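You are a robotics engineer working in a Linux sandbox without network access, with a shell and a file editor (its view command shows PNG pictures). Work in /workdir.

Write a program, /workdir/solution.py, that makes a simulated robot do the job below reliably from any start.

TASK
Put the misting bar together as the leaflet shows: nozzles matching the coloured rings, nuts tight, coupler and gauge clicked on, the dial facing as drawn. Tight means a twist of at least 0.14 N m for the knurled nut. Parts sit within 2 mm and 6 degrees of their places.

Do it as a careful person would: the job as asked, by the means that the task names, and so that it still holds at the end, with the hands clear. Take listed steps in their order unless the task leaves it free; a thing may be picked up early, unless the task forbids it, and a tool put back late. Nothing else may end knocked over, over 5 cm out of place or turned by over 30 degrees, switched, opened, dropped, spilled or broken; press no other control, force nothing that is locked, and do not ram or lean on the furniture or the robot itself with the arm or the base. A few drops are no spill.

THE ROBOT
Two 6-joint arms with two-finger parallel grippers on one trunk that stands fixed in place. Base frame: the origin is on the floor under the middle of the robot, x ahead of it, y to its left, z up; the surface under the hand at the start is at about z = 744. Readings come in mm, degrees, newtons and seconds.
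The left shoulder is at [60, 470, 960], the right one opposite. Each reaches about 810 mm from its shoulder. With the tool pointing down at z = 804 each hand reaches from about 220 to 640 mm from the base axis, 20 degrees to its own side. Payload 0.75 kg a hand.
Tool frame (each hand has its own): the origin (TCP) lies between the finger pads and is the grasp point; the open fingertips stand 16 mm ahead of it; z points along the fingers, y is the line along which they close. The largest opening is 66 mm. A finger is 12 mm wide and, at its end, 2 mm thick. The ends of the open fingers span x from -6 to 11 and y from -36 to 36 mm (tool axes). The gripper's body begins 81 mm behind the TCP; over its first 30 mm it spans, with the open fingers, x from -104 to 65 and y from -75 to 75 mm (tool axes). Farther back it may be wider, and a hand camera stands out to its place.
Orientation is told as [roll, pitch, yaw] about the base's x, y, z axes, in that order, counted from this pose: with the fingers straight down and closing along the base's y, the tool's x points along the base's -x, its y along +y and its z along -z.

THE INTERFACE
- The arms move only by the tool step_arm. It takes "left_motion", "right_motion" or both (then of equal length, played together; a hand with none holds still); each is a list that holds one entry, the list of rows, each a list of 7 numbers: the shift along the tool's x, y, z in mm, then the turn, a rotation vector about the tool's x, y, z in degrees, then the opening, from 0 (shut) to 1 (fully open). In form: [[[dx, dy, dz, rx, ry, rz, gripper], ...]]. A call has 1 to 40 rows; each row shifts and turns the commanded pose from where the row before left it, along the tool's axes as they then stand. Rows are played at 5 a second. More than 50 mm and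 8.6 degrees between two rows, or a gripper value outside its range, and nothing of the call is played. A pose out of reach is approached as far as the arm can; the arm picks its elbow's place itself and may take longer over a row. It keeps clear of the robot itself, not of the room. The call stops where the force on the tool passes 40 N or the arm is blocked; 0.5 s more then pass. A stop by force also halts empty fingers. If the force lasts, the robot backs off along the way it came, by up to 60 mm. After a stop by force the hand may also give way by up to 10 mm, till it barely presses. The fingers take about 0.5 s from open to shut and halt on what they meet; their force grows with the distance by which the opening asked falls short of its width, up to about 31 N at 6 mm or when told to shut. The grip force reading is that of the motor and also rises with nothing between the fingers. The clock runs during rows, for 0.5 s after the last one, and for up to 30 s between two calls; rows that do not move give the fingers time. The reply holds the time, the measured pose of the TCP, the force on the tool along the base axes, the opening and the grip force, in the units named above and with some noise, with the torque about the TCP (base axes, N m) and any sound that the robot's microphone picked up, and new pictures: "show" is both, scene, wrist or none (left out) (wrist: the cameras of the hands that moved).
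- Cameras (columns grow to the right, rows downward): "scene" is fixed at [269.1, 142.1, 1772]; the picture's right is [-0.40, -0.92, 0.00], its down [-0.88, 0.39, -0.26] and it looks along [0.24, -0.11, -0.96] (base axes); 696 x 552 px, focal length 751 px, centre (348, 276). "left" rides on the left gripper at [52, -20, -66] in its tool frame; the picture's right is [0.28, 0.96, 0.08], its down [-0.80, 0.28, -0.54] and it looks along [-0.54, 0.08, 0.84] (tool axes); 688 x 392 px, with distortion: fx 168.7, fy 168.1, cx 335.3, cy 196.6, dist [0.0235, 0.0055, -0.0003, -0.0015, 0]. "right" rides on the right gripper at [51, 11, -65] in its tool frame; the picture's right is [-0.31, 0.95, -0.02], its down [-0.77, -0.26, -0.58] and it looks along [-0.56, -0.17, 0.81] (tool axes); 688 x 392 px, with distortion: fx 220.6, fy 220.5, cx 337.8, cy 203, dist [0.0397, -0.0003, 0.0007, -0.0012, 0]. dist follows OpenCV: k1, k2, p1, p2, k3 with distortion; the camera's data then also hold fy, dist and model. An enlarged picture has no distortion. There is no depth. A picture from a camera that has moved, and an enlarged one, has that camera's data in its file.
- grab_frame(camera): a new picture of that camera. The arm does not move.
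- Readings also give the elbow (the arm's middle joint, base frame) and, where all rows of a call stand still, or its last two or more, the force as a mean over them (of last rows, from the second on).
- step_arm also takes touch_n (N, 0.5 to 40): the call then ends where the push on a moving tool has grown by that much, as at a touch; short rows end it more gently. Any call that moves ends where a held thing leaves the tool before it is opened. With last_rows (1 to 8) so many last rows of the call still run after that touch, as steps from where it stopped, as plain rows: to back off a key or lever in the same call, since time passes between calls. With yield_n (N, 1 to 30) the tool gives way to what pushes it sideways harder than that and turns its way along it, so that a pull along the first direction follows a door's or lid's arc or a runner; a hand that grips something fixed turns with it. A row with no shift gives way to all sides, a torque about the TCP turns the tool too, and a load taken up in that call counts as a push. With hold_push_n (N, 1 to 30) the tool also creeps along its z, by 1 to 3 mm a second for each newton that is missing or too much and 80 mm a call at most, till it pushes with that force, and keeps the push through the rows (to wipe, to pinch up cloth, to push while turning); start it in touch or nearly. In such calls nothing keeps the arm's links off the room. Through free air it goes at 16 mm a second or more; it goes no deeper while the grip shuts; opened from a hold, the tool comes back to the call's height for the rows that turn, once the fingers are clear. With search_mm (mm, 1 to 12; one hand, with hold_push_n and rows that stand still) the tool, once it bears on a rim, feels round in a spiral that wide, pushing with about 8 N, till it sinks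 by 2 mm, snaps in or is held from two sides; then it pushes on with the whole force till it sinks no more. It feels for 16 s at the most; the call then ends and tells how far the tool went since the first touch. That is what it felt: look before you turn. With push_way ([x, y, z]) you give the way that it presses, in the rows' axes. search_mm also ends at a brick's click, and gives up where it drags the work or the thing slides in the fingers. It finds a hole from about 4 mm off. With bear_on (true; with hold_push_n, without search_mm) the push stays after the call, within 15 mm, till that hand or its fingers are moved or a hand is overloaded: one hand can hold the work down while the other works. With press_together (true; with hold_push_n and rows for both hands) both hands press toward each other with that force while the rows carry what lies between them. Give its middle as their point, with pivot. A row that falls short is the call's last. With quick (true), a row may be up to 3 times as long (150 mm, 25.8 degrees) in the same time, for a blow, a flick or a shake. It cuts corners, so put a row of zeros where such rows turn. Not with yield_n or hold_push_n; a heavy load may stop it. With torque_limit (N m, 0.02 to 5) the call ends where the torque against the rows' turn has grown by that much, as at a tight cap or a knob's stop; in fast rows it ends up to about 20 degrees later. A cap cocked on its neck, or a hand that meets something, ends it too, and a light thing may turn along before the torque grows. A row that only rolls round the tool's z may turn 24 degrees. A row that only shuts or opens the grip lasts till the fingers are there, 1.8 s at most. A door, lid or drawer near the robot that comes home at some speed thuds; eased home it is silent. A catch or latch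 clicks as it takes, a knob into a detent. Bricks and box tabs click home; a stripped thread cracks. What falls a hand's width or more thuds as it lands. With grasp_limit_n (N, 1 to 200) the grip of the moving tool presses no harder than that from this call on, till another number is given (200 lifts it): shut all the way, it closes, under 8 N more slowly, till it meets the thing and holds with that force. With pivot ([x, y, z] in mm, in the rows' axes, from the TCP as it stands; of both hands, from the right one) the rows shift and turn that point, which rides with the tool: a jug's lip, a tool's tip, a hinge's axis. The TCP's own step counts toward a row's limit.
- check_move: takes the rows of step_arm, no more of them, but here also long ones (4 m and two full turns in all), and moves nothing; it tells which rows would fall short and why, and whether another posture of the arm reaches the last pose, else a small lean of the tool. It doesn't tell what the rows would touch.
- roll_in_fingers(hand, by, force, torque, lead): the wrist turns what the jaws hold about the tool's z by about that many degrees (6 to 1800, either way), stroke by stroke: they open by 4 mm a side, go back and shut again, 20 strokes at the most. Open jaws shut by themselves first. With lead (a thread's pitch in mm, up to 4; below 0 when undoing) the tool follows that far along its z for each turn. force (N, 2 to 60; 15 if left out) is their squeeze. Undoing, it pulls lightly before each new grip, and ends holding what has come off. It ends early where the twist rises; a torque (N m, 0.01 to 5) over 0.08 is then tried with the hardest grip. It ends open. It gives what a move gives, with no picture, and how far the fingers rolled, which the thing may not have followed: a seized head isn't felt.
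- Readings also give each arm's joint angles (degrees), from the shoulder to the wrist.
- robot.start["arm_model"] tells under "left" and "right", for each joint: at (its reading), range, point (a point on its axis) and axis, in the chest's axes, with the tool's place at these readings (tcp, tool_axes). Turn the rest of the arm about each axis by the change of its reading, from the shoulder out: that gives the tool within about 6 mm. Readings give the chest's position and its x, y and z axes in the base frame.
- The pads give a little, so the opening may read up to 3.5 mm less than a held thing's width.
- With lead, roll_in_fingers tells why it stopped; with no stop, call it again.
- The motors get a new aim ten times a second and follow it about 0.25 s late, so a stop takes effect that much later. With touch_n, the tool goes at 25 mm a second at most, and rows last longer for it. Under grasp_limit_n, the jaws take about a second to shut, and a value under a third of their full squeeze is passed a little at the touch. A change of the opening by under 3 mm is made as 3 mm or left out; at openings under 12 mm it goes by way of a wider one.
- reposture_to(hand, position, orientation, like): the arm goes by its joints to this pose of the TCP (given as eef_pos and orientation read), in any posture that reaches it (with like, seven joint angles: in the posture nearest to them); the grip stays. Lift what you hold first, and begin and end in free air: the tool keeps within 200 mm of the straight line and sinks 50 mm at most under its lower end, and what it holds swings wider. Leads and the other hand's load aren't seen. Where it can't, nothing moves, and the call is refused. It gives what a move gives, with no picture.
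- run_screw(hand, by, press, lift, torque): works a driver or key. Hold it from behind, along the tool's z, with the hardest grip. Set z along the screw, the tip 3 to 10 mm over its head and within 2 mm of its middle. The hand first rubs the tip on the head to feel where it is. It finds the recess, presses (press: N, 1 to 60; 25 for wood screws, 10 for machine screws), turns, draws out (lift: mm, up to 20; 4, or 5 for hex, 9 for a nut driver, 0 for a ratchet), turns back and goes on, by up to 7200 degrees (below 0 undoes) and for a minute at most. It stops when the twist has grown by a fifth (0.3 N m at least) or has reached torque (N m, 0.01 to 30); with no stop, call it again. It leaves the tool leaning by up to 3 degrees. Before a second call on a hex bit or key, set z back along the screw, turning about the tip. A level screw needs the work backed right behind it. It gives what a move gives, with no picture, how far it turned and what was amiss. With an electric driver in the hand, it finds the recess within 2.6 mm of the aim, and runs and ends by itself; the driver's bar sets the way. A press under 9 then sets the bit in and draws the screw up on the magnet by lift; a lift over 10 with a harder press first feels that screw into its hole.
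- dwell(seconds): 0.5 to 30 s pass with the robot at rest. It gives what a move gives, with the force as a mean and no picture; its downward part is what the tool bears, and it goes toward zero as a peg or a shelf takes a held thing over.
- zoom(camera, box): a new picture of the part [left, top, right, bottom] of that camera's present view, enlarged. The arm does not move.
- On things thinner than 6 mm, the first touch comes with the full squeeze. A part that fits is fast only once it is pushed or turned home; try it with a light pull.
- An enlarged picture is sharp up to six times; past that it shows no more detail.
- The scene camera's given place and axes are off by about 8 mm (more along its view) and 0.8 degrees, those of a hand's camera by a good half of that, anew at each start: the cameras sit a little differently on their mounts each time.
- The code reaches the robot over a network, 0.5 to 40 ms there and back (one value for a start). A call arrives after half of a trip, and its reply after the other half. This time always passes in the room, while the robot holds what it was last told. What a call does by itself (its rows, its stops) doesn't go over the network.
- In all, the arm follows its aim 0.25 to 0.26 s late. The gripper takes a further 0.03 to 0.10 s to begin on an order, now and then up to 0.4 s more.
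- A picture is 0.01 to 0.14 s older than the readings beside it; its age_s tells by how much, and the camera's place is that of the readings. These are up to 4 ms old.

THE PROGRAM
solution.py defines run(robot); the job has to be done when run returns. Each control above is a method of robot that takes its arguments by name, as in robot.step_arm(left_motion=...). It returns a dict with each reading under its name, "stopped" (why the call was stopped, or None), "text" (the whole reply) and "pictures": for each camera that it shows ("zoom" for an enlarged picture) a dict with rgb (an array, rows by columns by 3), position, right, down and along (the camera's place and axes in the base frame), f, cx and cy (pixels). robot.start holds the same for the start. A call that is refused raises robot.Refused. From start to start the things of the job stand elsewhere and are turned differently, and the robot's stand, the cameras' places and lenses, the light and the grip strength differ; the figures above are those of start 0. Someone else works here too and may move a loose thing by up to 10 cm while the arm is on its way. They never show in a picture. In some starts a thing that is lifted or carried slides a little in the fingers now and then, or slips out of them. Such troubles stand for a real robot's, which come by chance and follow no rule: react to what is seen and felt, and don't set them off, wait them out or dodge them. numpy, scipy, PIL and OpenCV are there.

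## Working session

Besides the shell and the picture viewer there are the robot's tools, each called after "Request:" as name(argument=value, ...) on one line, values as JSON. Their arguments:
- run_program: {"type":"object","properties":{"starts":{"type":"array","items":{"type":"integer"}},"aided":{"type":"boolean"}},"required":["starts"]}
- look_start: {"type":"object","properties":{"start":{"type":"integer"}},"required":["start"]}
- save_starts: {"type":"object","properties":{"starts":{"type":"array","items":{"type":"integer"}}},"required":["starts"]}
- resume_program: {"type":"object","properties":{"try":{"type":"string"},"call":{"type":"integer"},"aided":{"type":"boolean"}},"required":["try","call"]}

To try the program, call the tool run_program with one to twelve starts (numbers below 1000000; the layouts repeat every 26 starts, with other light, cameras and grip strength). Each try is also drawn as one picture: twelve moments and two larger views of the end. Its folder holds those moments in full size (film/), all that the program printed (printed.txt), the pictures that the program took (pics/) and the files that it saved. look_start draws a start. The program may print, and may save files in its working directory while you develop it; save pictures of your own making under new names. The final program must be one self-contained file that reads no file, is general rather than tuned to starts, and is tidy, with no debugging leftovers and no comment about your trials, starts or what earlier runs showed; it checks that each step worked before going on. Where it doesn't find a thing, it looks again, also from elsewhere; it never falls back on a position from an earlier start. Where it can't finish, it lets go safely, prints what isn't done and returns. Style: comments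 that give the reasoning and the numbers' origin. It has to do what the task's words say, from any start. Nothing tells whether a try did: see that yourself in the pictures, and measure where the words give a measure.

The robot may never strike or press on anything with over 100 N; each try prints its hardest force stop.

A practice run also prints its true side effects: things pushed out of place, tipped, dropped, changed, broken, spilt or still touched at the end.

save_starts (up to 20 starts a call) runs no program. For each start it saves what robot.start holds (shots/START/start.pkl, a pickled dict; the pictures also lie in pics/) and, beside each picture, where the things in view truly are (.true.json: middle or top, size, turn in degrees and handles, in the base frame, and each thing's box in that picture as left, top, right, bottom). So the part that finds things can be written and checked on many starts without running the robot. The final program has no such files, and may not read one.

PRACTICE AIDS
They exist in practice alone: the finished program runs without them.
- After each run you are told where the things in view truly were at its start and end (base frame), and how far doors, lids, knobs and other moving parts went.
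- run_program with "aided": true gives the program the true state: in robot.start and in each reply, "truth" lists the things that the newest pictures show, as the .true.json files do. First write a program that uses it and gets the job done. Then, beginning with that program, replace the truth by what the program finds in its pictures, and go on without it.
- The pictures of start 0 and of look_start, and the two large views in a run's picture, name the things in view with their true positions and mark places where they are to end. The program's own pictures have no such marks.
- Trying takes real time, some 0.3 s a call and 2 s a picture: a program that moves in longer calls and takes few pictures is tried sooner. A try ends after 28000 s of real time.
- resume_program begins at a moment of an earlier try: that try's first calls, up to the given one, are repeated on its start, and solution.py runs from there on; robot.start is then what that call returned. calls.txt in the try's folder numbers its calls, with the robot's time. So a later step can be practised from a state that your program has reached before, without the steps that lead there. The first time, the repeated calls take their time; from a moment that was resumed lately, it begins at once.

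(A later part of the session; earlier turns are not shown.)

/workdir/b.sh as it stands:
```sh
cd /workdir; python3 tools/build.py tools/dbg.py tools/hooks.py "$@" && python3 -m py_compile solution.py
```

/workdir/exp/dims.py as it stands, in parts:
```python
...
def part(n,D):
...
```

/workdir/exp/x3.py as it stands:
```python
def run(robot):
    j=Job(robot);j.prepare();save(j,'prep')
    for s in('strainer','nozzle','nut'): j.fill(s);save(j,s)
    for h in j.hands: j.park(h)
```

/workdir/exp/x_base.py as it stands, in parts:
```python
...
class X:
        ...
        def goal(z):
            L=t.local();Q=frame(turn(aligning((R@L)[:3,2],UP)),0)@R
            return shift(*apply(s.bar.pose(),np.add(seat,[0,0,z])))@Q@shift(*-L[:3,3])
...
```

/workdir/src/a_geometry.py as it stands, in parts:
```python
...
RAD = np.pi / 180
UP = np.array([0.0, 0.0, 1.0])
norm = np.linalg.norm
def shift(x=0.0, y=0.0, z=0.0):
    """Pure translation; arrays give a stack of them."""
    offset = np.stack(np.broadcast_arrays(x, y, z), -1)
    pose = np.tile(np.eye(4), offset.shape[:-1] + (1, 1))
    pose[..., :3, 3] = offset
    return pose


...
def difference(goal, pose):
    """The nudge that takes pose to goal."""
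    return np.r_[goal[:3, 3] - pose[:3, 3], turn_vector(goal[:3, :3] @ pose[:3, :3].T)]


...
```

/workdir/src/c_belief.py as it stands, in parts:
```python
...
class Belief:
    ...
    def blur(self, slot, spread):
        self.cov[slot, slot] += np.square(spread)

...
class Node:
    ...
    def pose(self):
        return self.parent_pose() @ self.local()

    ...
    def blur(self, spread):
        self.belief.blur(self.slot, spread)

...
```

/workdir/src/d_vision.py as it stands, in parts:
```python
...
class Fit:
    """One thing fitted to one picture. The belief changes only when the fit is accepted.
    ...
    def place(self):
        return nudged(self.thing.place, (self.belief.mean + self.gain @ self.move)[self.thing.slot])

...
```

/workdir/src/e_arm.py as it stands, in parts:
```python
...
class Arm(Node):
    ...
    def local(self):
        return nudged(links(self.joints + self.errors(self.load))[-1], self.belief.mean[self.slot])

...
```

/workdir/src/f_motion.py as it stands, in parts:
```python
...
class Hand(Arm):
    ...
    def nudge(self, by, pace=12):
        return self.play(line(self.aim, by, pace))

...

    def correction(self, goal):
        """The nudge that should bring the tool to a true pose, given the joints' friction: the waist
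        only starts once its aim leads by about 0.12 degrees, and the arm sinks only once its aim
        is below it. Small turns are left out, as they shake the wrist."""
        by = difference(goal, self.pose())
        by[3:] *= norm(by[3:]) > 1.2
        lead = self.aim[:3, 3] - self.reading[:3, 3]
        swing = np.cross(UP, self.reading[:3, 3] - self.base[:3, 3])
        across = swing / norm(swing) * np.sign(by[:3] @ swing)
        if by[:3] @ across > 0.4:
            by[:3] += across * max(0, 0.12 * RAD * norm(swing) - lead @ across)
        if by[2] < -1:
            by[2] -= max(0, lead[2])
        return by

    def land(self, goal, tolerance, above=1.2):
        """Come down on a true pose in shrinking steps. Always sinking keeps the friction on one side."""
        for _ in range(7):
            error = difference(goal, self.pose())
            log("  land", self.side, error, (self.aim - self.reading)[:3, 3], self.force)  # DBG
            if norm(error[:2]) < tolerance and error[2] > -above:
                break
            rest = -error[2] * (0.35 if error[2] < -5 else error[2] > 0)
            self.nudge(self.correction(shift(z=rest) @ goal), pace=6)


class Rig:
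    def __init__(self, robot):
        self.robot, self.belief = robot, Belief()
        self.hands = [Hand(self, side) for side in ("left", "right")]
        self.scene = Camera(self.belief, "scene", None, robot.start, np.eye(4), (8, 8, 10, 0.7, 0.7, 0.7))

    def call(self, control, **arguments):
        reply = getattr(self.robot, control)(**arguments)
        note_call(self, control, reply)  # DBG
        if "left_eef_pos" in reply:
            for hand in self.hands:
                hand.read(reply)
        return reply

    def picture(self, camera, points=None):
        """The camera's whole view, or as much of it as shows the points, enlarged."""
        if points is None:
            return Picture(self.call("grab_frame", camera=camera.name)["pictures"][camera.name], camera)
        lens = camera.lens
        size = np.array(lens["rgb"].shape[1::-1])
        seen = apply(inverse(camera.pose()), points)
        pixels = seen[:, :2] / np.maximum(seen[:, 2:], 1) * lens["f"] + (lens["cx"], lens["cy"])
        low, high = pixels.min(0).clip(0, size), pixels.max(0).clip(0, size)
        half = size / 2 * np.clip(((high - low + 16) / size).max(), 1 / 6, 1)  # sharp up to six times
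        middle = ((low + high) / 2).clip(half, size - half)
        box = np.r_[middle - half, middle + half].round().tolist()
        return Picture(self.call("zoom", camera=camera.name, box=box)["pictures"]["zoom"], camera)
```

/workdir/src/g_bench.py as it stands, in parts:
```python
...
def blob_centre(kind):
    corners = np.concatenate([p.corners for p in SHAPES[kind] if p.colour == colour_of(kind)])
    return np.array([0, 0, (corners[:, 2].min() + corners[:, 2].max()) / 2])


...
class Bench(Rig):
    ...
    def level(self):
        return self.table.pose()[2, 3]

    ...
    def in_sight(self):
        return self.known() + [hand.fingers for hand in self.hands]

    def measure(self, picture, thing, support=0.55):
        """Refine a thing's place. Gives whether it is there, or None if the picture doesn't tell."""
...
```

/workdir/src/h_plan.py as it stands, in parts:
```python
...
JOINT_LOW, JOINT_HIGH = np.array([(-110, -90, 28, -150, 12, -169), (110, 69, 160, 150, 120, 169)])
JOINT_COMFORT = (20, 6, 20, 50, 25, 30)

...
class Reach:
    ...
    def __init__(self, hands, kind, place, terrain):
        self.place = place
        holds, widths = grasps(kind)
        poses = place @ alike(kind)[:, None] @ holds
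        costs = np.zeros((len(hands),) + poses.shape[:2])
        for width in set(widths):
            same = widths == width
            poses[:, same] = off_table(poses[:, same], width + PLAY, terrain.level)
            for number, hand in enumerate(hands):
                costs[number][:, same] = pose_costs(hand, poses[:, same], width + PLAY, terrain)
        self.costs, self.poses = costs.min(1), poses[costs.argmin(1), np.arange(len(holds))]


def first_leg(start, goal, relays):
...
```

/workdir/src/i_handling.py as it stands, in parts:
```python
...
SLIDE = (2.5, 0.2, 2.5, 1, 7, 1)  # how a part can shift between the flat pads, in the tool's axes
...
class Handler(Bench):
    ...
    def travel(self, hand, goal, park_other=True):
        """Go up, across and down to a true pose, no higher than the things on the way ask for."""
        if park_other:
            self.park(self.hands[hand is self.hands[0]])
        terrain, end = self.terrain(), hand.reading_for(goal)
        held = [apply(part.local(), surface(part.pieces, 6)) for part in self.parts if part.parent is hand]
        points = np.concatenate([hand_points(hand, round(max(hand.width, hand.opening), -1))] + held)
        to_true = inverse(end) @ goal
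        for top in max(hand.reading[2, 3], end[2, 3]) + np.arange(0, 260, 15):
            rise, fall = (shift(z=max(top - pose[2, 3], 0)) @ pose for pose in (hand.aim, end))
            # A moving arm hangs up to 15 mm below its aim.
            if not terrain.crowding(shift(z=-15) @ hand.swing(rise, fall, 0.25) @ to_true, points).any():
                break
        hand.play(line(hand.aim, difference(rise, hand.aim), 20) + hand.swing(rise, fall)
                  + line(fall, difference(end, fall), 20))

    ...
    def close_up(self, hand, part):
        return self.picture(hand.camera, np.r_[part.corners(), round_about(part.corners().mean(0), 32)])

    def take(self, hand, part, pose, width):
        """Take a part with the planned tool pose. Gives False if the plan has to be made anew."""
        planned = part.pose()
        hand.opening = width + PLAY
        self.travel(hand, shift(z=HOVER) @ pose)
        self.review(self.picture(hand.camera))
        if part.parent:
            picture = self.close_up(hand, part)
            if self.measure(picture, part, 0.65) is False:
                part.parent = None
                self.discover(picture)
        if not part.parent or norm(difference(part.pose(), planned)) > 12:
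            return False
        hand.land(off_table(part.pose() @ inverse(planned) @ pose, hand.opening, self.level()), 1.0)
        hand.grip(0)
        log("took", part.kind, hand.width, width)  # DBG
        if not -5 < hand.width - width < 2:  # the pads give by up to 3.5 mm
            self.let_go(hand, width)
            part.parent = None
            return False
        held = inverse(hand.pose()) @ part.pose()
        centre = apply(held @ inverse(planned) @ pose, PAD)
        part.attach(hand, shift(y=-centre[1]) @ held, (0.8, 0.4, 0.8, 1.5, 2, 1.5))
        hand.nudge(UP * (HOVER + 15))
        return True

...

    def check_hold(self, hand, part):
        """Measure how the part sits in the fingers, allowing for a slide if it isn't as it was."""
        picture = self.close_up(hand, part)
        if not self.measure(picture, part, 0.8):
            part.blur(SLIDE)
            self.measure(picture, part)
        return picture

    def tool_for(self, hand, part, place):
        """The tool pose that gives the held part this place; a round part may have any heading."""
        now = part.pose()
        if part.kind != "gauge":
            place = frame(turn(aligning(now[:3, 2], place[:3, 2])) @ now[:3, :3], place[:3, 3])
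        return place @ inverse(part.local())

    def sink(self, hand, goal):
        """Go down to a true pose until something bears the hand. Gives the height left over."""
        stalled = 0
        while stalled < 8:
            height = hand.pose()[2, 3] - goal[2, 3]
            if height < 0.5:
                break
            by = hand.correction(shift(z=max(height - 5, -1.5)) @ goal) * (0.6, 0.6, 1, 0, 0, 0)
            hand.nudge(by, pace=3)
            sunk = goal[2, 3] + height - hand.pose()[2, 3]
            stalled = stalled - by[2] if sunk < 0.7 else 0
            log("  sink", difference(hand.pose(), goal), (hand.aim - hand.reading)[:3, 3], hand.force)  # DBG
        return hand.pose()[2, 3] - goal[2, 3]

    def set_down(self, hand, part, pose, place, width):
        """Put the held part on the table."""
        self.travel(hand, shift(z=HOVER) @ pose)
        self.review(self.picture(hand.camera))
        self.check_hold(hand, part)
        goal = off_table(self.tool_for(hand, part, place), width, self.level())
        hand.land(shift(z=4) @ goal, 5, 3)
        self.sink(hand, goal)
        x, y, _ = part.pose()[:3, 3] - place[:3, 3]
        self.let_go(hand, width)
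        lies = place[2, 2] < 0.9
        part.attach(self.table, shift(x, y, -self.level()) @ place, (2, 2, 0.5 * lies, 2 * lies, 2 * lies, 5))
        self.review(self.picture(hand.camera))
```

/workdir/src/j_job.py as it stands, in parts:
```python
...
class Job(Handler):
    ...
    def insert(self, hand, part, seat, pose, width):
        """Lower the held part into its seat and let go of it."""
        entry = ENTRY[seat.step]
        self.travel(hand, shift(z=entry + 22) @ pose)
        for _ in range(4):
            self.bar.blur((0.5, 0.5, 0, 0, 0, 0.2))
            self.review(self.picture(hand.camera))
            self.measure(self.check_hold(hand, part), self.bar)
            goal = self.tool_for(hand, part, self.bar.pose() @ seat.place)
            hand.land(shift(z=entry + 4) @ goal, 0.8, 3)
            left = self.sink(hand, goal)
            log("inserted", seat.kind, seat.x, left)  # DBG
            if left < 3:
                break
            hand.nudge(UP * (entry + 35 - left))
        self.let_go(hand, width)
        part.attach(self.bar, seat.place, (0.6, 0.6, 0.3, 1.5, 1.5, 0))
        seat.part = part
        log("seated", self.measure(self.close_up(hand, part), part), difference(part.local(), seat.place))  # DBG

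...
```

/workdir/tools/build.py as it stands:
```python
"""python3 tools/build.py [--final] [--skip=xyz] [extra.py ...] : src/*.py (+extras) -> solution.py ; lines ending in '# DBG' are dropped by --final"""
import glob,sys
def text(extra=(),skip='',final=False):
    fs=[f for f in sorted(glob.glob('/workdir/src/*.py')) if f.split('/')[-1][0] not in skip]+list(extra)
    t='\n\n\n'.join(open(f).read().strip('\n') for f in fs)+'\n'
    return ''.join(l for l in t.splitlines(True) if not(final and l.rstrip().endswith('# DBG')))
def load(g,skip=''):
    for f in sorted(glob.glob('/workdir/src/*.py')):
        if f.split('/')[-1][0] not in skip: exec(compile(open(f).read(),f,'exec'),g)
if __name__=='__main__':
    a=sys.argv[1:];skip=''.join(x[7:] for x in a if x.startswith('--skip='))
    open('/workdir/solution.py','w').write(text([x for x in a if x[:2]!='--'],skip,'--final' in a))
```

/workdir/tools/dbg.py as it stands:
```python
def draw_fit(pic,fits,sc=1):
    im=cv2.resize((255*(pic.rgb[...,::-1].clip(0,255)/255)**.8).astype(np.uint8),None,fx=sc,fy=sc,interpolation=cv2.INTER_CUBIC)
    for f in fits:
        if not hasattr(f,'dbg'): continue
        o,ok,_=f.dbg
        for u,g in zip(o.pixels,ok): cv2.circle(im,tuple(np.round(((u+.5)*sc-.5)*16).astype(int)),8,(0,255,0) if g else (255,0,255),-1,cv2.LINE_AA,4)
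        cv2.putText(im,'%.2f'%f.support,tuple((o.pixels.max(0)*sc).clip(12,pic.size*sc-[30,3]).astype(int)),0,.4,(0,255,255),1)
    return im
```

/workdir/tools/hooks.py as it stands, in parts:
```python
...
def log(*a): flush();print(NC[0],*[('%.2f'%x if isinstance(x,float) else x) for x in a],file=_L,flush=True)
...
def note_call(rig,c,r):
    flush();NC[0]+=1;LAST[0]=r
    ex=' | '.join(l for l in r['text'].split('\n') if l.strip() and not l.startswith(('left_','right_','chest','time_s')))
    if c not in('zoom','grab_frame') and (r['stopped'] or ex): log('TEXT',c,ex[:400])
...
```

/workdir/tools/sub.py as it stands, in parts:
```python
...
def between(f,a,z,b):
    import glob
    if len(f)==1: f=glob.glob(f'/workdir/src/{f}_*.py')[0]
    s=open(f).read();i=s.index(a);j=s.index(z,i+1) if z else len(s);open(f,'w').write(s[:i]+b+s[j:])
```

```bash
cd /workdir && d=$(ls -d runs/* | tail -1); grep -E 'RES|TEXT' $d/log.txt | cut -c1-300;  cut -c1-200 $d/log.txt | head -70
```

```text
1 TEXT step_arm left joints allow a turn about the tool's z of: [170.0, -170.0]
2 TEXT step_arm right joints allow a turn about the tool's z of: [170.0, -170.0]
3 TEXT step_arm left joints allow a turn about the tool's z of: [140.0, -200.0]
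4 TEXT step_arm left joints allow a turn about the tool's z of: [140.0, -200.0]
5 TEXT step_arm left joints allow a turn about the tool's z of: [140.0, -200.0]
6 TEXT step_arm left joints allow a turn about the tool's z of: [140.0, -200.0]
7 TEXT step_arm left joints allow a turn about the tool's z of: [140.0, -200.0]
8 TEXT step_arm left joints allow a turn about the tool's z of: [140.0, -200.0]
9 TEXT step_arm left joints allow a turn about the tool's z of: [140.0, -200.0]
10 TEXT step_arm left joints allow a turn about the tool's z of: [140.0, -200.0]
11 TEXT step_arm left joints allow a turn about the tool's z of: [140.0, -200.0]
12 TEXT step_arm left joints allow a turn about the tool's z of: [140.0, -200.0]
13 TEXT step_arm left joints allow a turn about the tool's z of: [140.0, -200.0]
14 TEXT step_arm left joints allow a turn about the tool's z of: [140.0, -200.0]
15 TEXT step_arm left joints allow a turn about the tool's z of: [140.0, -200.0]
16 TEXT step_arm left joints allow a turn about the tool's z of: [170.0, -170.0]
17 TEXT step_arm left joints allow a turn about the tool's z of: [180.0, -170.0]
18 TEXT step_arm left joints allow a turn about the tool's z of: [180.0, -170.0]
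19 TEXT step_arm left joints allow a turn about the tool's z of: [180.0, -170.0]
20 TEXT step_arm left joints allow a turn about the tool's z of: [170.0, -170.0]
21 TEXT step_arm left joints allow a turn about the tool's z of: [170.0, -170.0]
22 TEXT step_arm left joints allow a turn about the tool's z of: [170.0, -170.0]
23 TEXT step_arm left joints allow a turn about the tool's z of: [170.0, -170.0]
24 TEXT step_arm left joints allow a turn about the tool's z of: [170.0, -170.0]
25 TEXT step_arm left joints allow a turn about the tool's z of: [170.0, -170.0]
26 TEXT step_arm left joints allow a turn about the tool's z of: [170.0, -170.0]
27 TEXT step_arm left joints allow a turn about the tool's z of: [170.0, -170.0]
28 TEXT step_arm left joints allow a turn about the tool's z of: [190.0, -150.0]
29 TEXT step_arm left joints allow a turn about the tool's z of: [190.0, -150.0]
30 TEXT step_arm left joints allow a turn about the tool's z of: [190.0, -150.0]
31 TEXT step_arm left joints allow a turn about the tool's z of: [190.0, -150.0]
32 TEXT step_arm left joints allow a turn about the tool's z of: [190.0, -150.0]
33 TEXT step_arm left joints allow a turn about the tool's z of: [190.0, -150.0]
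34 TEXT step_arm left joints allow a turn about the tool's z of: [190.0, -150.0]
35 TEXT step_arm left joints allow a turn about the tool's z of: [190.0, -150.0]
36 TEXT step_arm left joints allow a turn about the tool's z of: [190.0, -150.0]
37 TEXT step_arm left joints allow a turn about the tool's z of: [190.0, -150.0]
38 TEXT step_arm left joints allow a turn about the tool's z of: [190.0, -150.0]
39 TEXT step_arm left joints allow a turn about the tool's z of: [190.0, -150.0]
40 TEXT step_arm left joints allow a turn about the tool's z of: [210.0, -130.0]
41 TEXT step_arm left joints allow a turn about the tool's z of: [210.0, -130.0]
42 TEXT step_arm left joints allow a turn about the tool's z of: [210.0, -130.0]
43 TEXT step_arm left joints allow a turn about the tool's z of: [210.0, -130.0]
44 TEXT step_arm left joints allow a turn about the tool's z of: [210.0, -130.0]
45 TEXT step_arm left joints allow a turn about the tool's z of: [210.0, -130.0]
46 TEXT step_arm left joints allow a turn about the tool's z of: [210.0, -130.0]
47 TEXT step_arm left joints allow a turn about the tool's z of: [210.0, -130.0]
48 TEXT step_arm left joints allow a turn about the tool's z of: [210.0, -130.0]
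49 TEXT step_arm left joints allow a turn about the tool's z of: [210.0, -130.0]
50 TEXT step_arm left joints allow a turn about the tool's z of: [210.0, -130.0]
51 TEXT step_arm left joints allow a turn about the tool's z of: [210.0, -130.0]
52 TEXT step_arm left joints allow a turn about the tool's z of: [210.0, -130.0]
53 TEXT step_arm left joints allow a turn about the tool's z of: [170.0, -180.0]
54 TEXT step_arm left joints allow a turn about the tool's z of: [170.0, -180.0]
55 TEXT step_arm left joints allow a turn about the tool's z of: [170.0, -180.0]
56 TEXT step_arm left joints allow a turn about the tool's z of: [170.0, -180.0]
57 TEXT step_arm left joints allow a turn about the tool's z of: [170.0, -180.0]
58 TEXT step_arm left joints allow a turn about the tool's z of: [170.0, -180.0]
59 TEXT step_arm left joints allow a turn about the tool's z of: [170.0, -180.0]
60 TEXT step_arm left joints allow a turn about the tool's z of: [170.0, -180.0]
61 TEXT step_arm left joints allow a turn about the tool's z of: [170.0, -180.0]
62 TEXT step_arm left joints allow a turn about the tool's z of: [170.0, -180.0]
63 TEXT step_arm left joints allow a turn about the tool's z of: [170.0, -180.0]
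64 TEXT step_arm left joints allow a turn about the tool's z of: [170.0, -180.0]
65 TEXT step_arm left joints allow a turn about the tool's z of: [190.0, -150.0]
66 TEXT step_arm left joints allow a turn about the tool's z of: [190.0, -150.0]
67 TEXT step_arm left joints allow a turn about the tool's z of: [190.0, -150.0]
68 TEXT step_arm left joints allow a turn about the tool's z of: [190.0, -150.0]
69 TEXT step_arm left joints allow a turn about the tool's z of: [190.0, -150.0]
70 TEXT step_arm left joints allow a turn about the tool's z of: [190.0, -150.0]
71 TEXT step_arm left joints allow a turn about the tool's z of: [190.0, -150.0]
72 TEXT step_arm left joints allow a turn about the tool's z of: [190.0, -150.0]
73 TEXT step_arm left joints allow a turn about the tool's z of: [190.0, -150.0]
74 TEXT step_arm left joints allow a turn about the tool's z of: [190.0, -150.0]
75 TEXT step_arm left joints allow a turn about the tool's z of: [190.0, -150.0]
76 TEXT step_arm left joints allow a turn about the tool's z of: [190.0, -150.0]
77 TEXT step_arm left joints allow a turn about the tool's z of: [190.0, -150.0]
78 TEXT step_arm left joints allow a turn about the tool's z of: [190.0, -150.0]
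79 TEXT step_arm left joints allow a turn about the tool's z of: [200.0, -140.0]
80 TEXT step_arm left joints allow a turn about the tool's z of: [200.0, -140.0]
81 TEXT step_arm left joints allow a turn about the tool's z of: [200.0, -140.0]
82 TEXT step_arm left joints allow a turn about the tool's z of: [200.0, -140.0]
83 TEXT step_arm left joints allow a turn about the tool's z of: [200.0, -140.0]
84 TEXT step_arm left joints allow a turn about the tool's z of: [200.0, -140.0]
85 TEXT step_arm left joints allow a turn about the tool's z of: [200.0, -140.0]
86 TEXT step_arm left joints allow a turn about the tool's z of: [200.0, -140.0]
87 TEXT step_arm left joints allow a turn about the tool's z of: [200.0, -140.0]
88 TEXT step_arm left joints allow a turn about the tool's z of: [200.0, -140.0]
89 TEXT step_arm left joints allow a turn about the tool's z of: [200.0, -140.0]
90 TEXT step_arm left joints allow a turn about the tool's z of: [200.0, -140.0]
91 TEXT step_arm left joints allow a turn about the tool's z of: [200.0, -140.0]
92 TEXT step_arm left joints allow a turn about the tool's z of: [200.0, -140.0]
93 TEXT step_arm left joints allow a turn about the tool's z of: [150.0, -190.0]
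94 TEXT step_arm left joints allow a turn about the tool's z of: [150.0, -190.0]
95 TEXT step_arm left joints allow a turn about the tool's z of: [150.0, -190.0]
96 TEXT step_arm left joints allow a turn about the tool's z of: [150.0, -190.0]
97 TEXT step_arm left joints allow a turn about the tool's z of: [150.0, -190.0]
98 TEXT step_arm left joints allow a turn about the tool's z of: [150.0, -190.0]
99 TEXT step_arm left joints allow a turn about the tool's z of: [150.0, -190.0]
100 TEXT step_arm left joints allow a turn about the tool's z of: [150.0, -190.0]
101 TEXT step_arm left joints allow a turn about the tool's z of: [150.0, -190.0]
102 TEXT step_arm left joints allow a turn about the tool's z of: [150.0, -190.0]
103 TEXT step_arm left joints allow a turn about the tool's z of: [150.0, -190.0]
104 TEXT step_arm left joints allow a turn about the tool's z of: [150.0, -190.0]
105 TEXT step_arm left joints allow a turn about the tool's z of: [150.0, -190.0]
106 TEXT step_arm left joints allow a turn about the tool's z of: [150.0, -190.0]
107 TEXT step_arm left joints allow a turn about the tool's z of: [180.0, -160.0]
108 TEXT step_arm left joints allow a turn about the tool's z of: [180.0, -170.0]
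109 TEXT step_arm left joints allow a turn about the tool's z of: [180.0, -170.0]
110 TEXT step_arm left joints allow a turn about the tool's z of: [180.0, -170.0]
111 TEXT step_arm left joints allow a turn about the tool's z of: [180.0, -170.0]
112 TEXT step_arm left joints allow a turn about the tool's z of: [180.0, -170.0]
113 TEXT step_arm left joints allow a turn about the tool's z of: [180.0, -170.0]
114 TEXT step_arm left joints allow a turn about the tool's z of: [180.0, -170.0]
115 TEXT step_arm left joints allow a turn about the tool's z of: [180.0, -170.0]
116 TEXT step_arm left joints allow a turn about the tool's z of: [180.0, -170.0]
117 TEXT step_arm left joints allow a turn about the tool's z of: [180.0, -170.0]
118 TEXT step_arm left joints allow a turn about the tool's z of: [180.0, -170.0]
119 TEXT step_arm left joints allow a turn about the tool's z of: [180.0, -170.0]
120 TEXT step_arm left joints allow a turn about the tool's z of: [180.0, -170.0]
121 TEXT step_arm left joints allow a turn about the tool's z of: [150.0, -190.0]
122 TEXT step_arm left joints allow a turn about the tool's z of: [150.0, -190.0]
123 TEXT step_arm left joints allow a turn about the tool's z of: [150.0, -200.0]
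124 TEXT step_arm left joints allow a turn about the tool's z of: [150.0, -190.0]
125 TEXT step_arm left joints allow a turn about the tool's z of: [150.0, -190.0]
126 TEXT step_arm left joints allow a turn about the tool's z of: [150.0, -200.0]
127 TEXT step_arm left joints allow a turn about the tool's z of: [150.0, -190.0]
128 TEXT step_arm left joints allow a turn about the tool's z of: [150.0, -190.0]
129 TEXT step_arm left joints allow a turn about the tool's z of: [150.0, -190.0]
130 TEXT step_arm left joints allow a turn about the tool's z of: [150.0, -200.0]
131 TEXT step_arm left joints allow a turn about the tool's z of: [150.0, -190.0]
132 TEXT step_arm left joints allow a turn about the tool's z of: [150.0, -190.0]
133 TEXT step_arm left joints allow a turn about the tool's z of: [150.0, -190.0]
134 TEXT step_arm left joints allow a turn about the tool's z of: [150.0, -190.0]
135 TEXT step_arm left joints allow a turn about the tool's z of: [160.0, -180.0]
136 TEXT step_arm left joints allow a turn about the tool's z of: [160.0, -180.0]
137 TEXT step_arm left joints allow a turn about the tool's z of: [160.0, -180.0]
138 TEXT step_arm left joints allow a turn about the tool's z of: [160.0, -180.0]
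139 TEXT step_arm left joints allow a turn about the tool's z of: [160.0, -180.0]
140 TEXT step_arm left joints allow a turn about the tool's z of: [160.0, -180.0]
141 TEXT step_arm left joints allow a turn about the tool's z of: [160.0, -180.0]
142 TEXT step_arm left joints allow a turn about the tool's z of: [160.0, -180.0]
143 TEXT step_arm left joints allow a turn about the tool's z of: [160.0, -180.0]
144 TEXT step_arm left joints allow a turn about the tool's z of: [160.0, -180.0]
145 TEXT step_arm left joints allow a turn about the tool's z of: [160.0, -180.0]
146 TEXT step_arm left joints allow a turn about the tool's z of: [160.0, -180.0]
147 TEXT step_arm left joints allow a turn about the tool's z of: [160.0, -180.0]
148 TEXT step_arm left joints allow a turn about the tool's z of: [160.0, -180.0]
149 TEXT step_arm left joints allow a turn about the tool's z of: [170.0, -180.0]
150 TEXT step_arm left joints allow a turn about the tool's z of: [170.0, -180.0]
151 TEXT step_arm left joints allow a turn about the tool's z of: [170.0, -180.0]
152 TEXT step_arm left joints allow a turn about the tool's z of: [170.0, -180.0]
153 TEXT step_arm left joints allow a turn about the tool's z of: [160.0, -180.0]
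154 TEXT step_arm left joints allow a turn about the tool's z of: [170.0, -180.0]
155 TEXT step_arm left joints allow a turn about the tool's z of: [170.0, -180.0]
156 TEXT step_arm left joints allow a turn about the tool's z of: [170.0, -180.0]
157 TEXT step_arm left joints allow a turn about the tool's z of: [170.0, -180.0]
158 TEXT step_arm left joints allow a turn about the tool's z of: [170.0, -180.0]
159 TEXT step_arm left joints allow a turn about the tool's z of: [170.0, -180.0]
160 TEXT step_arm left joints allow a turn about the tool's z of: [170.0, -180.0]
161 TEXT step_arm left joints allow a turn about the tool's z of: [170.0, -180.0]
162 TEXT step_arm left joints allow a turn about the tool's z of: [170.0, -180.0]
163 TEXT step_arm left joints allow a turn about the tool's z of: [170.0, -170.0]
164 TEXT step_arm right joints allow a turn about the tool's z of: [150.0, -190.0]
165 TEXT step_arm right joints allow a turn about the tool's z of: [150.0, -190.0]
166 TEXT step_arm right joints allow a turn about the tool's z of: [150.0, -190.0]
167 TEXT step_arm right joints allow a turn about the tool's z of: [150.0, -190.0]
168 TEXT step_arm right joints allow a turn about the tool's z of: [150.0, -190.0]
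169 TEXT step_arm right joints allow a turn about the tool's z of: [150.0, -190.0]
170 TEXT step_arm right joints allow a turn about the tool's z of: [150.0, -190.0]
171 TEXT step_arm right joints allow a turn about the tool's z of: [150.0, -190.0]
172 TEXT step_arm right joints allow a turn about the tool's z of: [150.0, -190.0]
173 TEXT step_arm right joints allow a turn about the tool's z of: [150.0, -190.0]
174 TEXT step_arm right joints allow a turn about the tool's z of: [150.0, -190.0]
175 TEXT step_arm right joints allow a turn about the tool's z of: [150.0, -190.0]
176 TEXT step_arm right joints allow a turn about the tool's z of: [150.0, -190.0]
177 TEXT step_arm right joints allow a turn about the tool's z of: [150.0, -190.0]
178 TEXT step_arm right joints allow a turn about the tool's z of: [150.0, -190.0]
179 TEXT step_arm right joints allow a turn about the tool's z of: [170.0, -170.0]
180 TEXT step_arm right joints allow a turn about the tool's z of: [170.0, -170.0]
181 TEXT step_arm right joints allow a turn about the tool's z of: [170.0, -170.0]
182 TEXT step_arm right joints allow a turn about the tool's z of: [170.0, -170.0]
183 TEXT step_arm right joints allow a turn about the tool's z of: [170.0, -180.0]
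184 TEXT step_arm right joints allow a turn about the tool's z of: [170.0, -170.0]
< truncated lines 185-221 >
...ol's z of: [150.0, -190.0]
222 TEXT step_arm right joints allow a turn about the tool's z of: [150.0, -190.0]
223 TEXT step_arm right joints allow a turn about the tool's z of: [150.0, -190.0]
224 TEXT step_arm right joints allow a turn about the tool's z of: [150.0, -190.0]
225 TEXT step_arm right joints allow a turn about the tool's z of: [150.0, -190.0]
226 TEXT step_arm right joints allow a turn about the tool's z of: [150.0, -190.0]
227 TEXT step_arm right joints allow a turn about the tool's z of: [150.0, -190.0]
228 TEXT step_arm right joints allow a turn about the tool's z of: [150.0, -190.0]
229 TEXT step_arm right joints allow a turn about the tool's z of: [150.0, -190.0]
230 TEXT step_arm right joints allow a turn about the tool's z of: [150.0, -190.0]
231 TEXT step_arm right joints allow a turn about the tool's z of: [150.0, -190.0]
232 TEXT step_arm right joints allow a turn about the tool's z of: [150.0, -190.0]
233 TEXT step_arm right joints allow a turn about the tool's z of: [150.0, -190.0]
234 TEXT step_arm right joints allow a turn about the tool's z of: [150.0, -190.0]
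235 TEXT step_arm right joints allow a turn about the tool's z of: [190.0, -150.0]
236 TEXT step_arm right joints allow a turn about the tool's z of: [190.0, -160.0]
237 TEXT step_arm right joints allow a turn about the tool's z of: [190.0, -160.0]
238 TEXT step_arm right joints allow a turn about the tool's z of: [190.0, -160.0]
239 TEXT step_arm right joints allow a turn about the tool's z of: [190.0, -150.0]
240 TEXT step_arm right joints allow a turn about the tool's z of: [190.0, -160.0]
241 TEXT step_arm right joints allow a turn about the tool's z of: [190.0, -160.0]
242 TEXT step_arm right joints allow a turn about the tool's z of: [190.0, -160.0]
243 TEXT step_arm right joints allow a turn about the tool's z of: [190.0, -160.0]
244 TEXT step_arm right joints allow a turn about the tool's z of: [190.0, -150.0]
245 TEXT step_arm right joints allow a turn about the tool's z of: [190.0, -160.0]
246 TEXT step_arm right joints allow a turn about the tool's z of: [190.0, -160.0]
247 TEXT step_arm right joints allow a turn about the tool's z of: [190.0, -160.0]
248 TEXT step_arm right joints allow a turn about the tool's z of: [190.0, -160.0]
249 TEXT step_arm right joints allow a turn about the tool's z of: [170.0, -170.0]
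250 TEXT step_arm right joints allow a turn about the tool's z of: [170.0, -170.0]
251 TEXT step_arm right joints allow a turn about the tool's z of: [170.0, -170.0]
252 TEXT step_arm right joints allow a turn about the tool's z of: [170.0, -170.0]
253 TEXT step_arm right joints allow a turn about the tool's z of: [170.0, -170.0]
254 TEXT step_arm right joints allow a turn about the tool's z of: [170.0, -170.0]
255 TEXT step_arm right joints allow a turn about the tool's z of: [170.0, -170.0]
256 TEXT step_arm right joints allow a turn about the tool's z of: [170.0, -170.0]
257 TEXT step_arm right joints allow a turn about the tool's z of: [170.0, -170.0]
258 TEXT step_arm right joints allow a turn about the tool's z of: [170.0, -170.0]
259 TEXT step_arm right joints allow a turn about the tool's z of: [170.0, -170.0]
260 TEXT step_arm right joints allow a turn about the tool's z of: [170.0, -170.0]
261 TEXT step_arm right joints allow a turn about the tool's z of: [170.0, -170.0]
262 TEXT step_arm right joints allow a turn about the tool's z of: [170.0, -170.0]
263 TEXT step_arm right joints allow a turn about the tool's z of: [160.0, -180.0]
264 TEXT step_arm right joints allow a turn about the tool's z of: [160.0, -180.0]
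265 TEXT step_arm right joints allow a turn about the tool's z of: [160.0, -180.0]
266 TEXT step_arm right joints allow a turn about the tool's z of: [160.0, -180.0]
267 TEXT step_arm right joints allow a turn about the tool's z of: [160.0, -180.0]
268 TEXT step_arm right joints allow a turn about the tool's z of: [160.0, -180.0]
269 TEXT step_arm right joints allow a turn about the tool's z of: [160.0, -180.0]
270 TEXT step_arm right joints allow a turn about the tool's z of: [160.0, -180.0]
271 TEXT step_arm right joints allow a turn about the tool's z of: [160.0, -180.0]
272 TEXT step_arm right joints allow a turn about the tool's z of: [160.0, -180.0]
273 TEXT step_arm right joints allow a turn about the tool's z of: [160.0, -180.0]
274 TEXT step_arm right joints allow a turn about the tool's z of: [160.0, -180.0]
275 TEXT step_arm right joints allow a turn about the tool's z of: [160.0, -180.0]
276 TEXT step_arm right joints allow a turn about the tool's z of: [150.0, -190.0]
277 TEXT step_arm right joints allow a turn about the tool's z of: [150.0, -190.0]
278 TEXT step_arm right joints allow a turn about the tool's z of: [150.0, -190.0]
279 TEXT step_arm right joints allow a turn about the tool's z of: [150.0, -190.0]
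280 TEXT step_arm right joints allow a turn about the tool's z of: [150.0, -190.0]
281 TEXT step_arm right joints allow a turn about the tool's z of: [150.0, -200.0]
282 TEXT step_arm right joints allow a turn about the tool's z of: [150.0, -190.0]
283 TEXT step_arm right joints allow a turn about the tool's z of: [150.0, -190.0]
284 TEXT step_arm right joints allow a turn about the tool's z of: [150.0, -190.0]
285 TEXT step_arm right joints allow a turn about the tool's z of: [150.0, -190.0]
286 TEXT step_arm right joints allow a turn about the tool's z of: [150.0, -200.0]
287 TEXT step_arm right joints allow a turn about the tool's z of: [150.0, -190.0]
288 TEXT step_arm right joints allow a turn about the tool's z of: [150.0, -190.0]
289 TEXT step_arm right joints allow a turn about the tool's z of: [150.0, -190.0]
290 TEXT step_arm right joints allow a turn about the tool's z of: [160.0, -180.0]
291 TEXT step_arm right joints allow a turn about the tool's z of: [160.0, -180.0]
292 TEXT step_arm right joints allow a turn about the tool's z of: [160.0, -180.0]
293 TEXT step_arm right joints allow a turn about the tool's z of: [160.0, -180.0]
294 TEXT step_arm right joints allow a turn about the tool's z of: [160.0, -180.0]
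295 TEXT step_arm right joints allow a turn about the tool's z of: [160.0, -180.0]
296 TEXT step_arm right joints allow a turn about the tool's z of: [160.0, -180.0]
297 TEXT step_arm right joints allow a turn about the tool's z of: [160.0, -180.0]
298 TEXT step_arm right joints allow a turn about the tool's z of: [160.0, -180.0]
299 TEXT step_arm right joints allow a turn about the tool's z of: [160.0, -180.0]
300 TEXT step_arm right joints allow a turn about the tool's z of: [160.0, -180.0]
301 TEXT step_arm right joints allow a turn about the tool's z of: [160.0, -180.0]
302 TEXT step_arm right joints allow a turn about the tool's z of: [160.0, -180.0]
303 TEXT step_arm right joints allow a turn about the tool's z of: [160.0, -180.0]
304 TEXT step_arm right joints allow a turn about the tool's z of: [160.0, -180.0]
305 TEXT step_arm right joints allow a turn about the tool's z of: [160.0, -180.0]
306 TEXT step_arm right joints allow a turn about the tool's z of: [160.0, -180.0]
307 TEXT step_arm right joints allow a turn about the tool's z of: [160.0, -180.0]
308 TEXT step_arm right joints allow a turn about the tool's z of: [160.0, -180.0]
309 TEXT step_arm right joints allow a turn about the tool's z of: [160.0, -180.0]
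310 TEXT step_arm right joints allow a turn about the tool's z of: [160.0, -180.0]
311 TEXT step_arm right joints allow a turn about the tool's z of: [160.0, -180.0]
312 TEXT step_arm right joints allow a turn about the tool's z of: [160.0, -180.0]
313 TEXT step_arm right joints allow a turn about the tool's z of: [160.0, -180.0]
314 TEXT step_arm right joints allow a turn about the tool's z of: [160.0, -180.0]
315 TEXT step_arm right joints allow a turn about the tool's z of: [140.0, -210.0]
316 TEXT step_arm right joints allow a turn about the tool's z of: [140.0, -210.0]
317 TEXT step_arm right joints allow a turn about the tool's z of: [140.0, -210.0]
318 TEXT step_arm right joints allow a turn about the tool's z of: [140.0, -210.0]
319 TEXT step_arm right joints allow a turn about the tool's z of: [140.0, -210.0]
320 TEXT step_arm right joints allow a turn about the tool's z of: [140.0, -210.0]
321 TEXT step_arm right joints allow a turn about the tool's z of: [140.0, -210.0]
322 TEXT step_arm right joints allow a turn about the tool's z of: [140.0, -210.0]
323 TEXT step_arm right joints allow a turn about the tool's z of: [140.0, -210.0]
324 TEXT step_arm right joints allow a turn about the tool's z of: [140.0, -210.0]
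325 TEXT step_arm right joints allow a turn about the tool's z of: [140.0, -210.0]
326 TEXT step_arm right joints allow a turn about the tool's z of: [140.0, -210.0]
327 TEXT step_arm right joints allow a turn about the tool's z of: [140.0, -210.0]
328 TEXT step_arm right joints allow a turn about the tool's z of: [170.0, -170.0]
328 RES A mean [ -0.17   0.03  -0.51   0.35   3.42 522.57] sd [ 0.52  0.51  0.87  0.14  0.49 80.07] max [  1.3    1.33   2.91   0.64   4.   658.92]
328 RES B mean [ -0.1   -0.21  -0.03   0.56   3.58 522.57] sd [ 0.75  0.37  1.65  0.32  0.49 80.07] max [  1.36   0.93   4.71   1.54   4.   658.92]
328 RES C mean [ -0.84  -0.21  -2.44   0.44   3.5  522.57] sd [ 1.1   0.58  3.72  0.32  0.5  80.07] max [  4.66   1.64  18.73   1.79   4.   658.92]
1 TEXT step_arm left joints allow a turn about the tool's z of: [170.0, -170.0]
2 TEXT step_arm right joints allow a turn about the tool's z of: [170.0, -170.0]
3 TEXT step_arm left joints allow a turn about the tool's z of: [140.0, -200.0]
4 TEXT step_arm left joints allow a turn about the tool's z of: [140.0, -200.0]
4 A 1 err [ 1.17  0.32 -0.36] lead [-0.06  0.65  0.36  0.12 -0.01  0.02]
5 TEXT step_arm left joints allow a turn about the tool's z of: [140.0, -200.0]
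5 A 2 err [-0.2  -0.41  0.99] lead [-0.09  0.71  0.45  0.31 -0.25 -0.07]
6 TEXT step_arm left joints allow a turn about the tool's z of: [140.0, -200.0]
6 A 3 err [-0.63 -0.54  0.09] lead [-0.03  0.87  0.19  0.31 -0.15 -0.02]
7 TEXT step_arm left joints allow a turn about the tool's z of: [140.0, -200.0]
7 A 4 err [-0.98 -0.46 -2.91] lead [ 0.05  0.64  0.03  0.25 -0.06  0.08]
8 TEXT step_arm left joints allow a turn about the tool's z of: [140.0, -200.0]
9 TEXT step_arm left joints allow a turn about the tool's z of: [140.0, -200.0]
9 B 1 err [ 0.61 -0.06 -1.96] lead [-0.17 -0.61  0.73  0.3  -0.69 -0.54]
10 TEXT step_arm left joints allow a turn about the tool's z of: [140.0, -200.0]
10 B 2 err [ 0.04  0.04 -0.41] lead [-0.17 -0.65  0.72  0.3  -0.64 -0.55]
11 TEXT step_arm left joints allow a turn about the tool's z of: [140.0, -200.0]
11 B 3 err [-0.48 -0.12  0.29] lead [-0.18 -0.46  0.43  0.35 -0.45 -0.58]
12 TEXT step_arm left joints allow a turn about the tool's z of: [140.0, -200.0]
13 TEXT step_arm left joints allow a turn about the tool's z of: [140.0, -200.0]
13 C 1 err [10.72  2.56 12.59] lead [-0.17 -0.52  0.94  0.14 -0.73 -0.28] dq [-0.4  -0.21  4.77]
14 TEXT step_arm left joints allow a turn about the tool's z of: [140.0, -200.0]
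14 C 2 err [3.   0.12 3.29] lead [-0.1  -0.5   0.68  0.13 -0.42 -0.03] dq [-0.19  0.1   1.44]
15 TEXT step_arm left joints allow a turn about the tool's z of: [140.0, -200.0]
15 C 3 err [-0.63 -0.4  -1.81] lead [-0.08 -0.42  0.17  0.21  0.13 -0.03] dq [-0.01  0.05  0.57]
16 TEXT step_arm left joints allow a turn about the tool's z of: [170.0, -170.0]
17 TEXT step_arm left joints allow a turn about the tool's z of: [180.0, -170.0]
17 A 1 err [ 1.55 -0.43 -0.41] lead [-0.14  0.83  0.18  0.81  0.02 -0.49]
18 TEXT step_arm left joints allow a turn about the tool's z of: [180.0, -170.0]
18 A 2 err [ 0.45 -0.15 -0.46] lead [-0.11  0.74  0.23  0.83  0.06 -0.49]
19 TEXT step_arm left joints allow a turn about the tool's z of: [180.0, -170.0]
19 A 3 err [-0.37 -0.29  0.54] lead [-0.07  0.81  0.25  0.84 -0.12 -0.47]
20 TEXT step_arm left joints allow a turn about the tool's z of: [170.0, -170.0]
21 TEXT step_arm left joints allow a turn about the tool's z of: [170.0, -170.0]
21 B 1 err [ 0.81 -1.4   0.29] lead [-0.32  0.69  0.26  1.18  0.   -1.08]
22 TEXT step_arm left joints allow a turn about the tool's z of: [170.0, -170.0]
22 B 2 err [ 0.26 -0.09  0.04] lead [-0.3   0.74  0.22  1.2   0.1  -1.1 ]
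23 TEXT step_arm left joints allow a turn about the tool's z of: [170.0, -170.0]
23 B 3 err [0.05 0.   0.14] lead [-0.3   0.71  0.3   1.22 -0.05 -1.12]
24 TEXT step_arm left joints allow a turn about the tool's z of: [170.0, -170.0]
25 TEXT step_arm left joints allow a turn about the tool's z of: [170.0, -170.0]
25 C 1 err [10.29  1.3  12.84] lead [-0.07  0.7   0.28  0.66 -0.34 -0.38] dq [-1.12  2.29  2.92]
26 TEXT step_arm left joints allow a turn about the tool's z of: [170.0, -170.0]
26 C 2 err [4.5  1.07 5.04] lead [-0.15  0.85  0.19  0.73  0.05 -0.31] dq [-0.09  0.65  0.9 ]
27 TEXT step_arm left joints allow a turn about the tool's z of: [170.0, -170.0]
27 C 3 err [ 0.19  0.18 -0.06] lead [-0.11  0.77  0.29  0.57 -0.03 -0.5 ] dq [-0.16  0.36  0.6 ]
28 TEXT step_arm left joints allow a turn about the tool's z of: [190.0, -150.0]
29 TEXT step_arm left joints allow a turn about the tool's z of: [190.0, -150.0]
29 A 1 err [ 1.3  -2.12 -0.95] lead [ 0.06  0.47  0.46  0.58 -0.32 -0.44]
30 TEXT step_arm left joints allow a turn about the tool's z of: [190.0, -150.0]
30 A 2 err [ 0.9  -0.32  0.6 ] lead [ 0.12  0.44  0.63  0.55 -0.38 -0.37]
31 TEXT step_arm left joints allow a turn about the tool's z of: [190.0, -150.0]
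31 A 3 err [-0.61  0.08 -0.1 ] lead [ 0.1   0.54  0.45  0.56 -0.3  -0.4 ]
32 TEXT step_arm left joints allow a turn about the tool's z of: [190.0, -150.0]
33 TEXT step_arm left joints allow a turn about the tool's z of: [190.0, -150.0]
33 B 1 err [-0.5  -1.32 -1.45] lead [-0.02  0.51  0.24  0.83 -0.18 -0.15]
34 TEXT step_arm left joints allow a turn about the tool's z of: [190.0, -150.0]
34 B 2 err [ 0.61 -0.07  1.2 ] lead [-0.03  0.67  0.26  0.88 -0.13 -0.3 ]
35 TEXT step_arm left joints allow a turn about the tool's z of: [190.0, -150.0]
35 B 3 err [-0.42  0.61 -0.5 ] lead [-0.1   0.7   0.1   0.89 -0.   -0.3 ]
36 TEXT step_arm left joints allow a turn about the tool's z of: [190.0, -150.0]
37 TEXT step_arm left joints allow a turn about the tool's z of: [190.0, -150.0]
37 C 1 err [10.97  1.51 14.8 ] lead [-0.13  0.37  1.06  0.56 -1.05 -0.11] dq [0.03 0.32 5.41]
38 TEXT step_arm left joints allow a turn about the tool's z of: [190.0, -150.0]
38 C 2 err [3.78 0.14 3.7 ] lead [-0.11  0.49  0.67  0.74 -0.27 -0.5 ] dq [-0.08  0.66  1.09]
39 TEXT step_arm left joints allow a turn about the tool's z of: [190.0, -150.0]
39 C 3 err [-0.35 -0.24 -0.3 ] lead [-0.14  0.52  0.55  0.9  -0.16 -0.51] dq [-0.01  0.13  0.57]
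40 TEXT step_arm left joints allow a turn about the tool's z of: [210.0, -130.0]
41 TEXT step_arm left joints allow a turn about the tool's z of: [210.0, -130.0]
41 A 1 err [ 1.25 -1.84  0.43] lead [ 0.18  0.57  0.38  0.53 -0.38 -0.07]
```

```bash
cd /workdir
python3 - <<'EOF'
import sys;sys.path.insert(0,'tools');from sub import *
sub('tools/hooks.py',"if l.strip() and not","if l.strip() and 'joints allow' not in l and not")
between('f','    def correction(','class Rig:','''    def correction(self, goal):
        """The nudge that should bring the tool to a true pose, given the joints' friction: the waist
        only starts once its aim leads by about 0.12 degrees, and the arm sinks only once its aim
        is below it."""
        by = difference(goal, self.pose())
        lead = self.aim[:3, 3] - self.reading[:3, 3]
        swing = np.cross(UP, self.reading[:3, 3] - self.base[:3, 3])
        across = swing / norm(swing) * np.sign(by[:3] @ swing)
        if by[:3] @ across > 0.4:
            by[:3] += across * max(0, 0.12 * RAD * norm(swing) - lead @ across)
        if by[2] < -1:
            by[2] -= max(0, lead[2])
        return by

    def land(self, goal):
        """Come down on a true pose in shrinking steps; that is good to about a millimetre. Always
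        sinking keeps the friction on one side. Only the first step turns, as turns shake the wrist."""
        for step, share in enumerate((0.35, 0.35, 0, 0, 0)):
            error = difference(goal, self.pose())
            log("  land", self.side, error, (self.aim - self.reading)[:3, 3], self.force)  # DBG
            if norm(error[:2]) < 1.8 and error[2] > -1.5:
                break
            self.nudge(self.correction(shift(z=-error[2] * (share if error[2] < 0 else 1)) @ goal)[:3 if step else 6], 6)

    def sink(self, goal, push=5):
        """Go down to a true pose until something bears the hand with `push` newtons. Gives the
        height that is left."""
        free = min(self.force[2], 3)
        for _ in range(20):
            height = self.pose()[2, 3] - goal[2, 3]
            if height < 0.6 or self.force[2] > max(free, 1.5) + push:
                break
            self.nudge(self.correction(shift(z=max(height - 4.5, -1)) @ goal)[:3] * (0.6, 0.6, 1), 3)
            log("  sink", difference(self.pose(), goal), (self.aim - self.reading)[:3, 3], self.force)  # DBG
        return self.pose()[2, 3] - goal[2, 3]


''')
between('i','    def sink(','    def set_down(','')
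sub('i',"for top in max(hand.reading[2, 3], end[2, 3]) + np.arange(0, 260, 15):","for top in max(hand.reading[2, 3], end[2, 3] + 30) + np.arange(0, 260, 15):")
sub('i','''no higher than the things on the way ask for."""''','''no higher than the things on the way ask for. The
        last 30 mm always lead down, to take up the play that friction leaves in the shoulder."""''')
sub('i',"hand.opening, self.level()), 1.0)","hand.opening, self.level()))")
sub('i','''        hand.land(shift(z=4) @ goal, 5, 3)
        self.sink(hand, goal)''','''        hand.land(shift(z=6) @ goal)
        hand.sink(goal)''')
between('i','    def check_hold(','    def tool_for(','''    def check_hold(self, hand, part):
        """Measure how the part sits in the fingers, allowing for a slide if that fits clearly better."""
        picture = self.close_up(hand, part)
        still, cov = Fit(picture, part, self.in_sight()), self.belief.cov.copy()
        part.blur(SLIDE)
        slid = Fit(picture, part, self.in_sight())
        log("hold", part.kind, still.support, difference(still.place(), part.local()), slid.support, difference(slid.place(), part.local()))  # DBG
        if slid.support < still.support + 0.15:
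            self.belief.cov = cov
        self.measure(picture, part)
        return picture

''')
sub('j','''            hand.land(shift(z=entry + 4) @ goal, 0.8, 3)
            left = self.sink(hand, goal)''','''            hand.land(shift(z=entry + 6) @ goal)
            left = hand.sink(goal)''')
sub('j','''        self.travel(hand, shift(z=entry + 22) @ pose)
        for _ in range(4):
''','''        for _ in range(4):
            self.travel(hand, shift(z=entry + 25) @ pose)
''')
sub('h',"JOINT_COMFORT = (20, 6, 20, 50, 25, 30)","JOINT_COMFORT = (20, 6, 20, 50, 12, 30)")
sub('h','''        self.costs, self.poses = costs.min(1), poses''','''        for number, hand in enumerate(hands):
            # A camera that looks along the part's axis can't see whether the part has tipped.
            sight = (holds @ hand.camera.place)[:, :3, 3] - blob_centre(kind)
            costs[number] += 2 * (np.abs(sight[:, 2]) > np.cos(28 * RAD) * norm(sight, axis=1))
        self.costs, self.poses = costs.min(1), poses''')
EOF
bash b.sh exp/x3.py
```

```text
(no output)
```

Request:
run_program(starts=[1])

```text
start 1: the program ran to its end; ended at 616 s after 395 calls; force stops 0; side effects: none; picture: runs/025_start1/film.png
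truly, at the start (base frame, mm): misting bar middle [521.0, 30.0, 779.0], turned -91.0 degrees; strainer middle [319.0, 237.0, 765.0], turned 176.0 degrees; red nozzle middle [607.0, 95.0, 756.0], turned 19.0 degrees; strainer middle [409.0, -73.0, 765.0], turned 21.0 degrees; yellow nozzle middle [297.0, 113.0, 756.0], turned -135.0 degrees; strainer middle [621.0, 193.0, 765.0], turned -19.0 degrees; green nozzle middle [412.0, -332.0, 756.0], turned 21.0 degrees; strainer middle [589.0, -112.0, 765.0], turned 92.0 degrees; green nozzle middle [397.0, 3.0, 756.0], turned 47.0 degrees; strainer middle [516.0, 334.0, 765.0], turned 86.0 degrees; yellow nozzle middle [374.0, -148.0, 756.0], turned 151.0 degrees; knurled nut middle [574.0, 346.0, 757.0], turned 176.0 degrees; knurled nut middle [608.0, -149.0, 757.0], turned 157.0 degrees; knurled nut middle [330.0, -141.0, 757.0], turned 108.0 degrees; knurled nut middle [629.0, -193.0, 757.0], turned 33.0 degrees; knurled nut middle [337.0, 17.0, 757.0], turned -113.0 degrees
truly, at the end (base frame, mm): misting bar middle [518.0, 29.0, 779.0], turned -92.0 degrees; red nozzle middle [522.0, 149.0, 829.0], turned 7.0 degrees; yellow nozzle middle [520.0, 89.0, 829.0], turned -164.0 degrees; strainer middle [520.0, 89.0, 807.0], turned -100.0 degrees; green nozzle middle [517.0, -31.0, 829.0], turned -30.0 degrees; green nozzle middle [519.0, 29.0, 829.0], turned 14.0 degrees; yellow nozzle middle [515.0, -91.0, 829.0], turned 52.0 degrees; knurled nut middle [520.0, 89.0, 821.0], turned 139.0 degrees; knurled nut middle [517.0, -31.0, 821.0], turned 172.0 degrees; knurled nut middle [518.0, 29.0, 822.0], turned 100.0 degrees; knurled nut middle [515.0, -91.0, 821.0], turned 41.0 degrees; knurled nut middle [522.0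, 149.0, 822.0], turned 156.0 degrees; hose coupler middle [393.0, -286.0, 760.0], turned -97.0 degrees; pressure gauge middle [542.0, -232.0, 759.0], turned -58.0 degrees; strainer holder middle [384.0, 181.0, 757.0], turned -91.0 degrees
```

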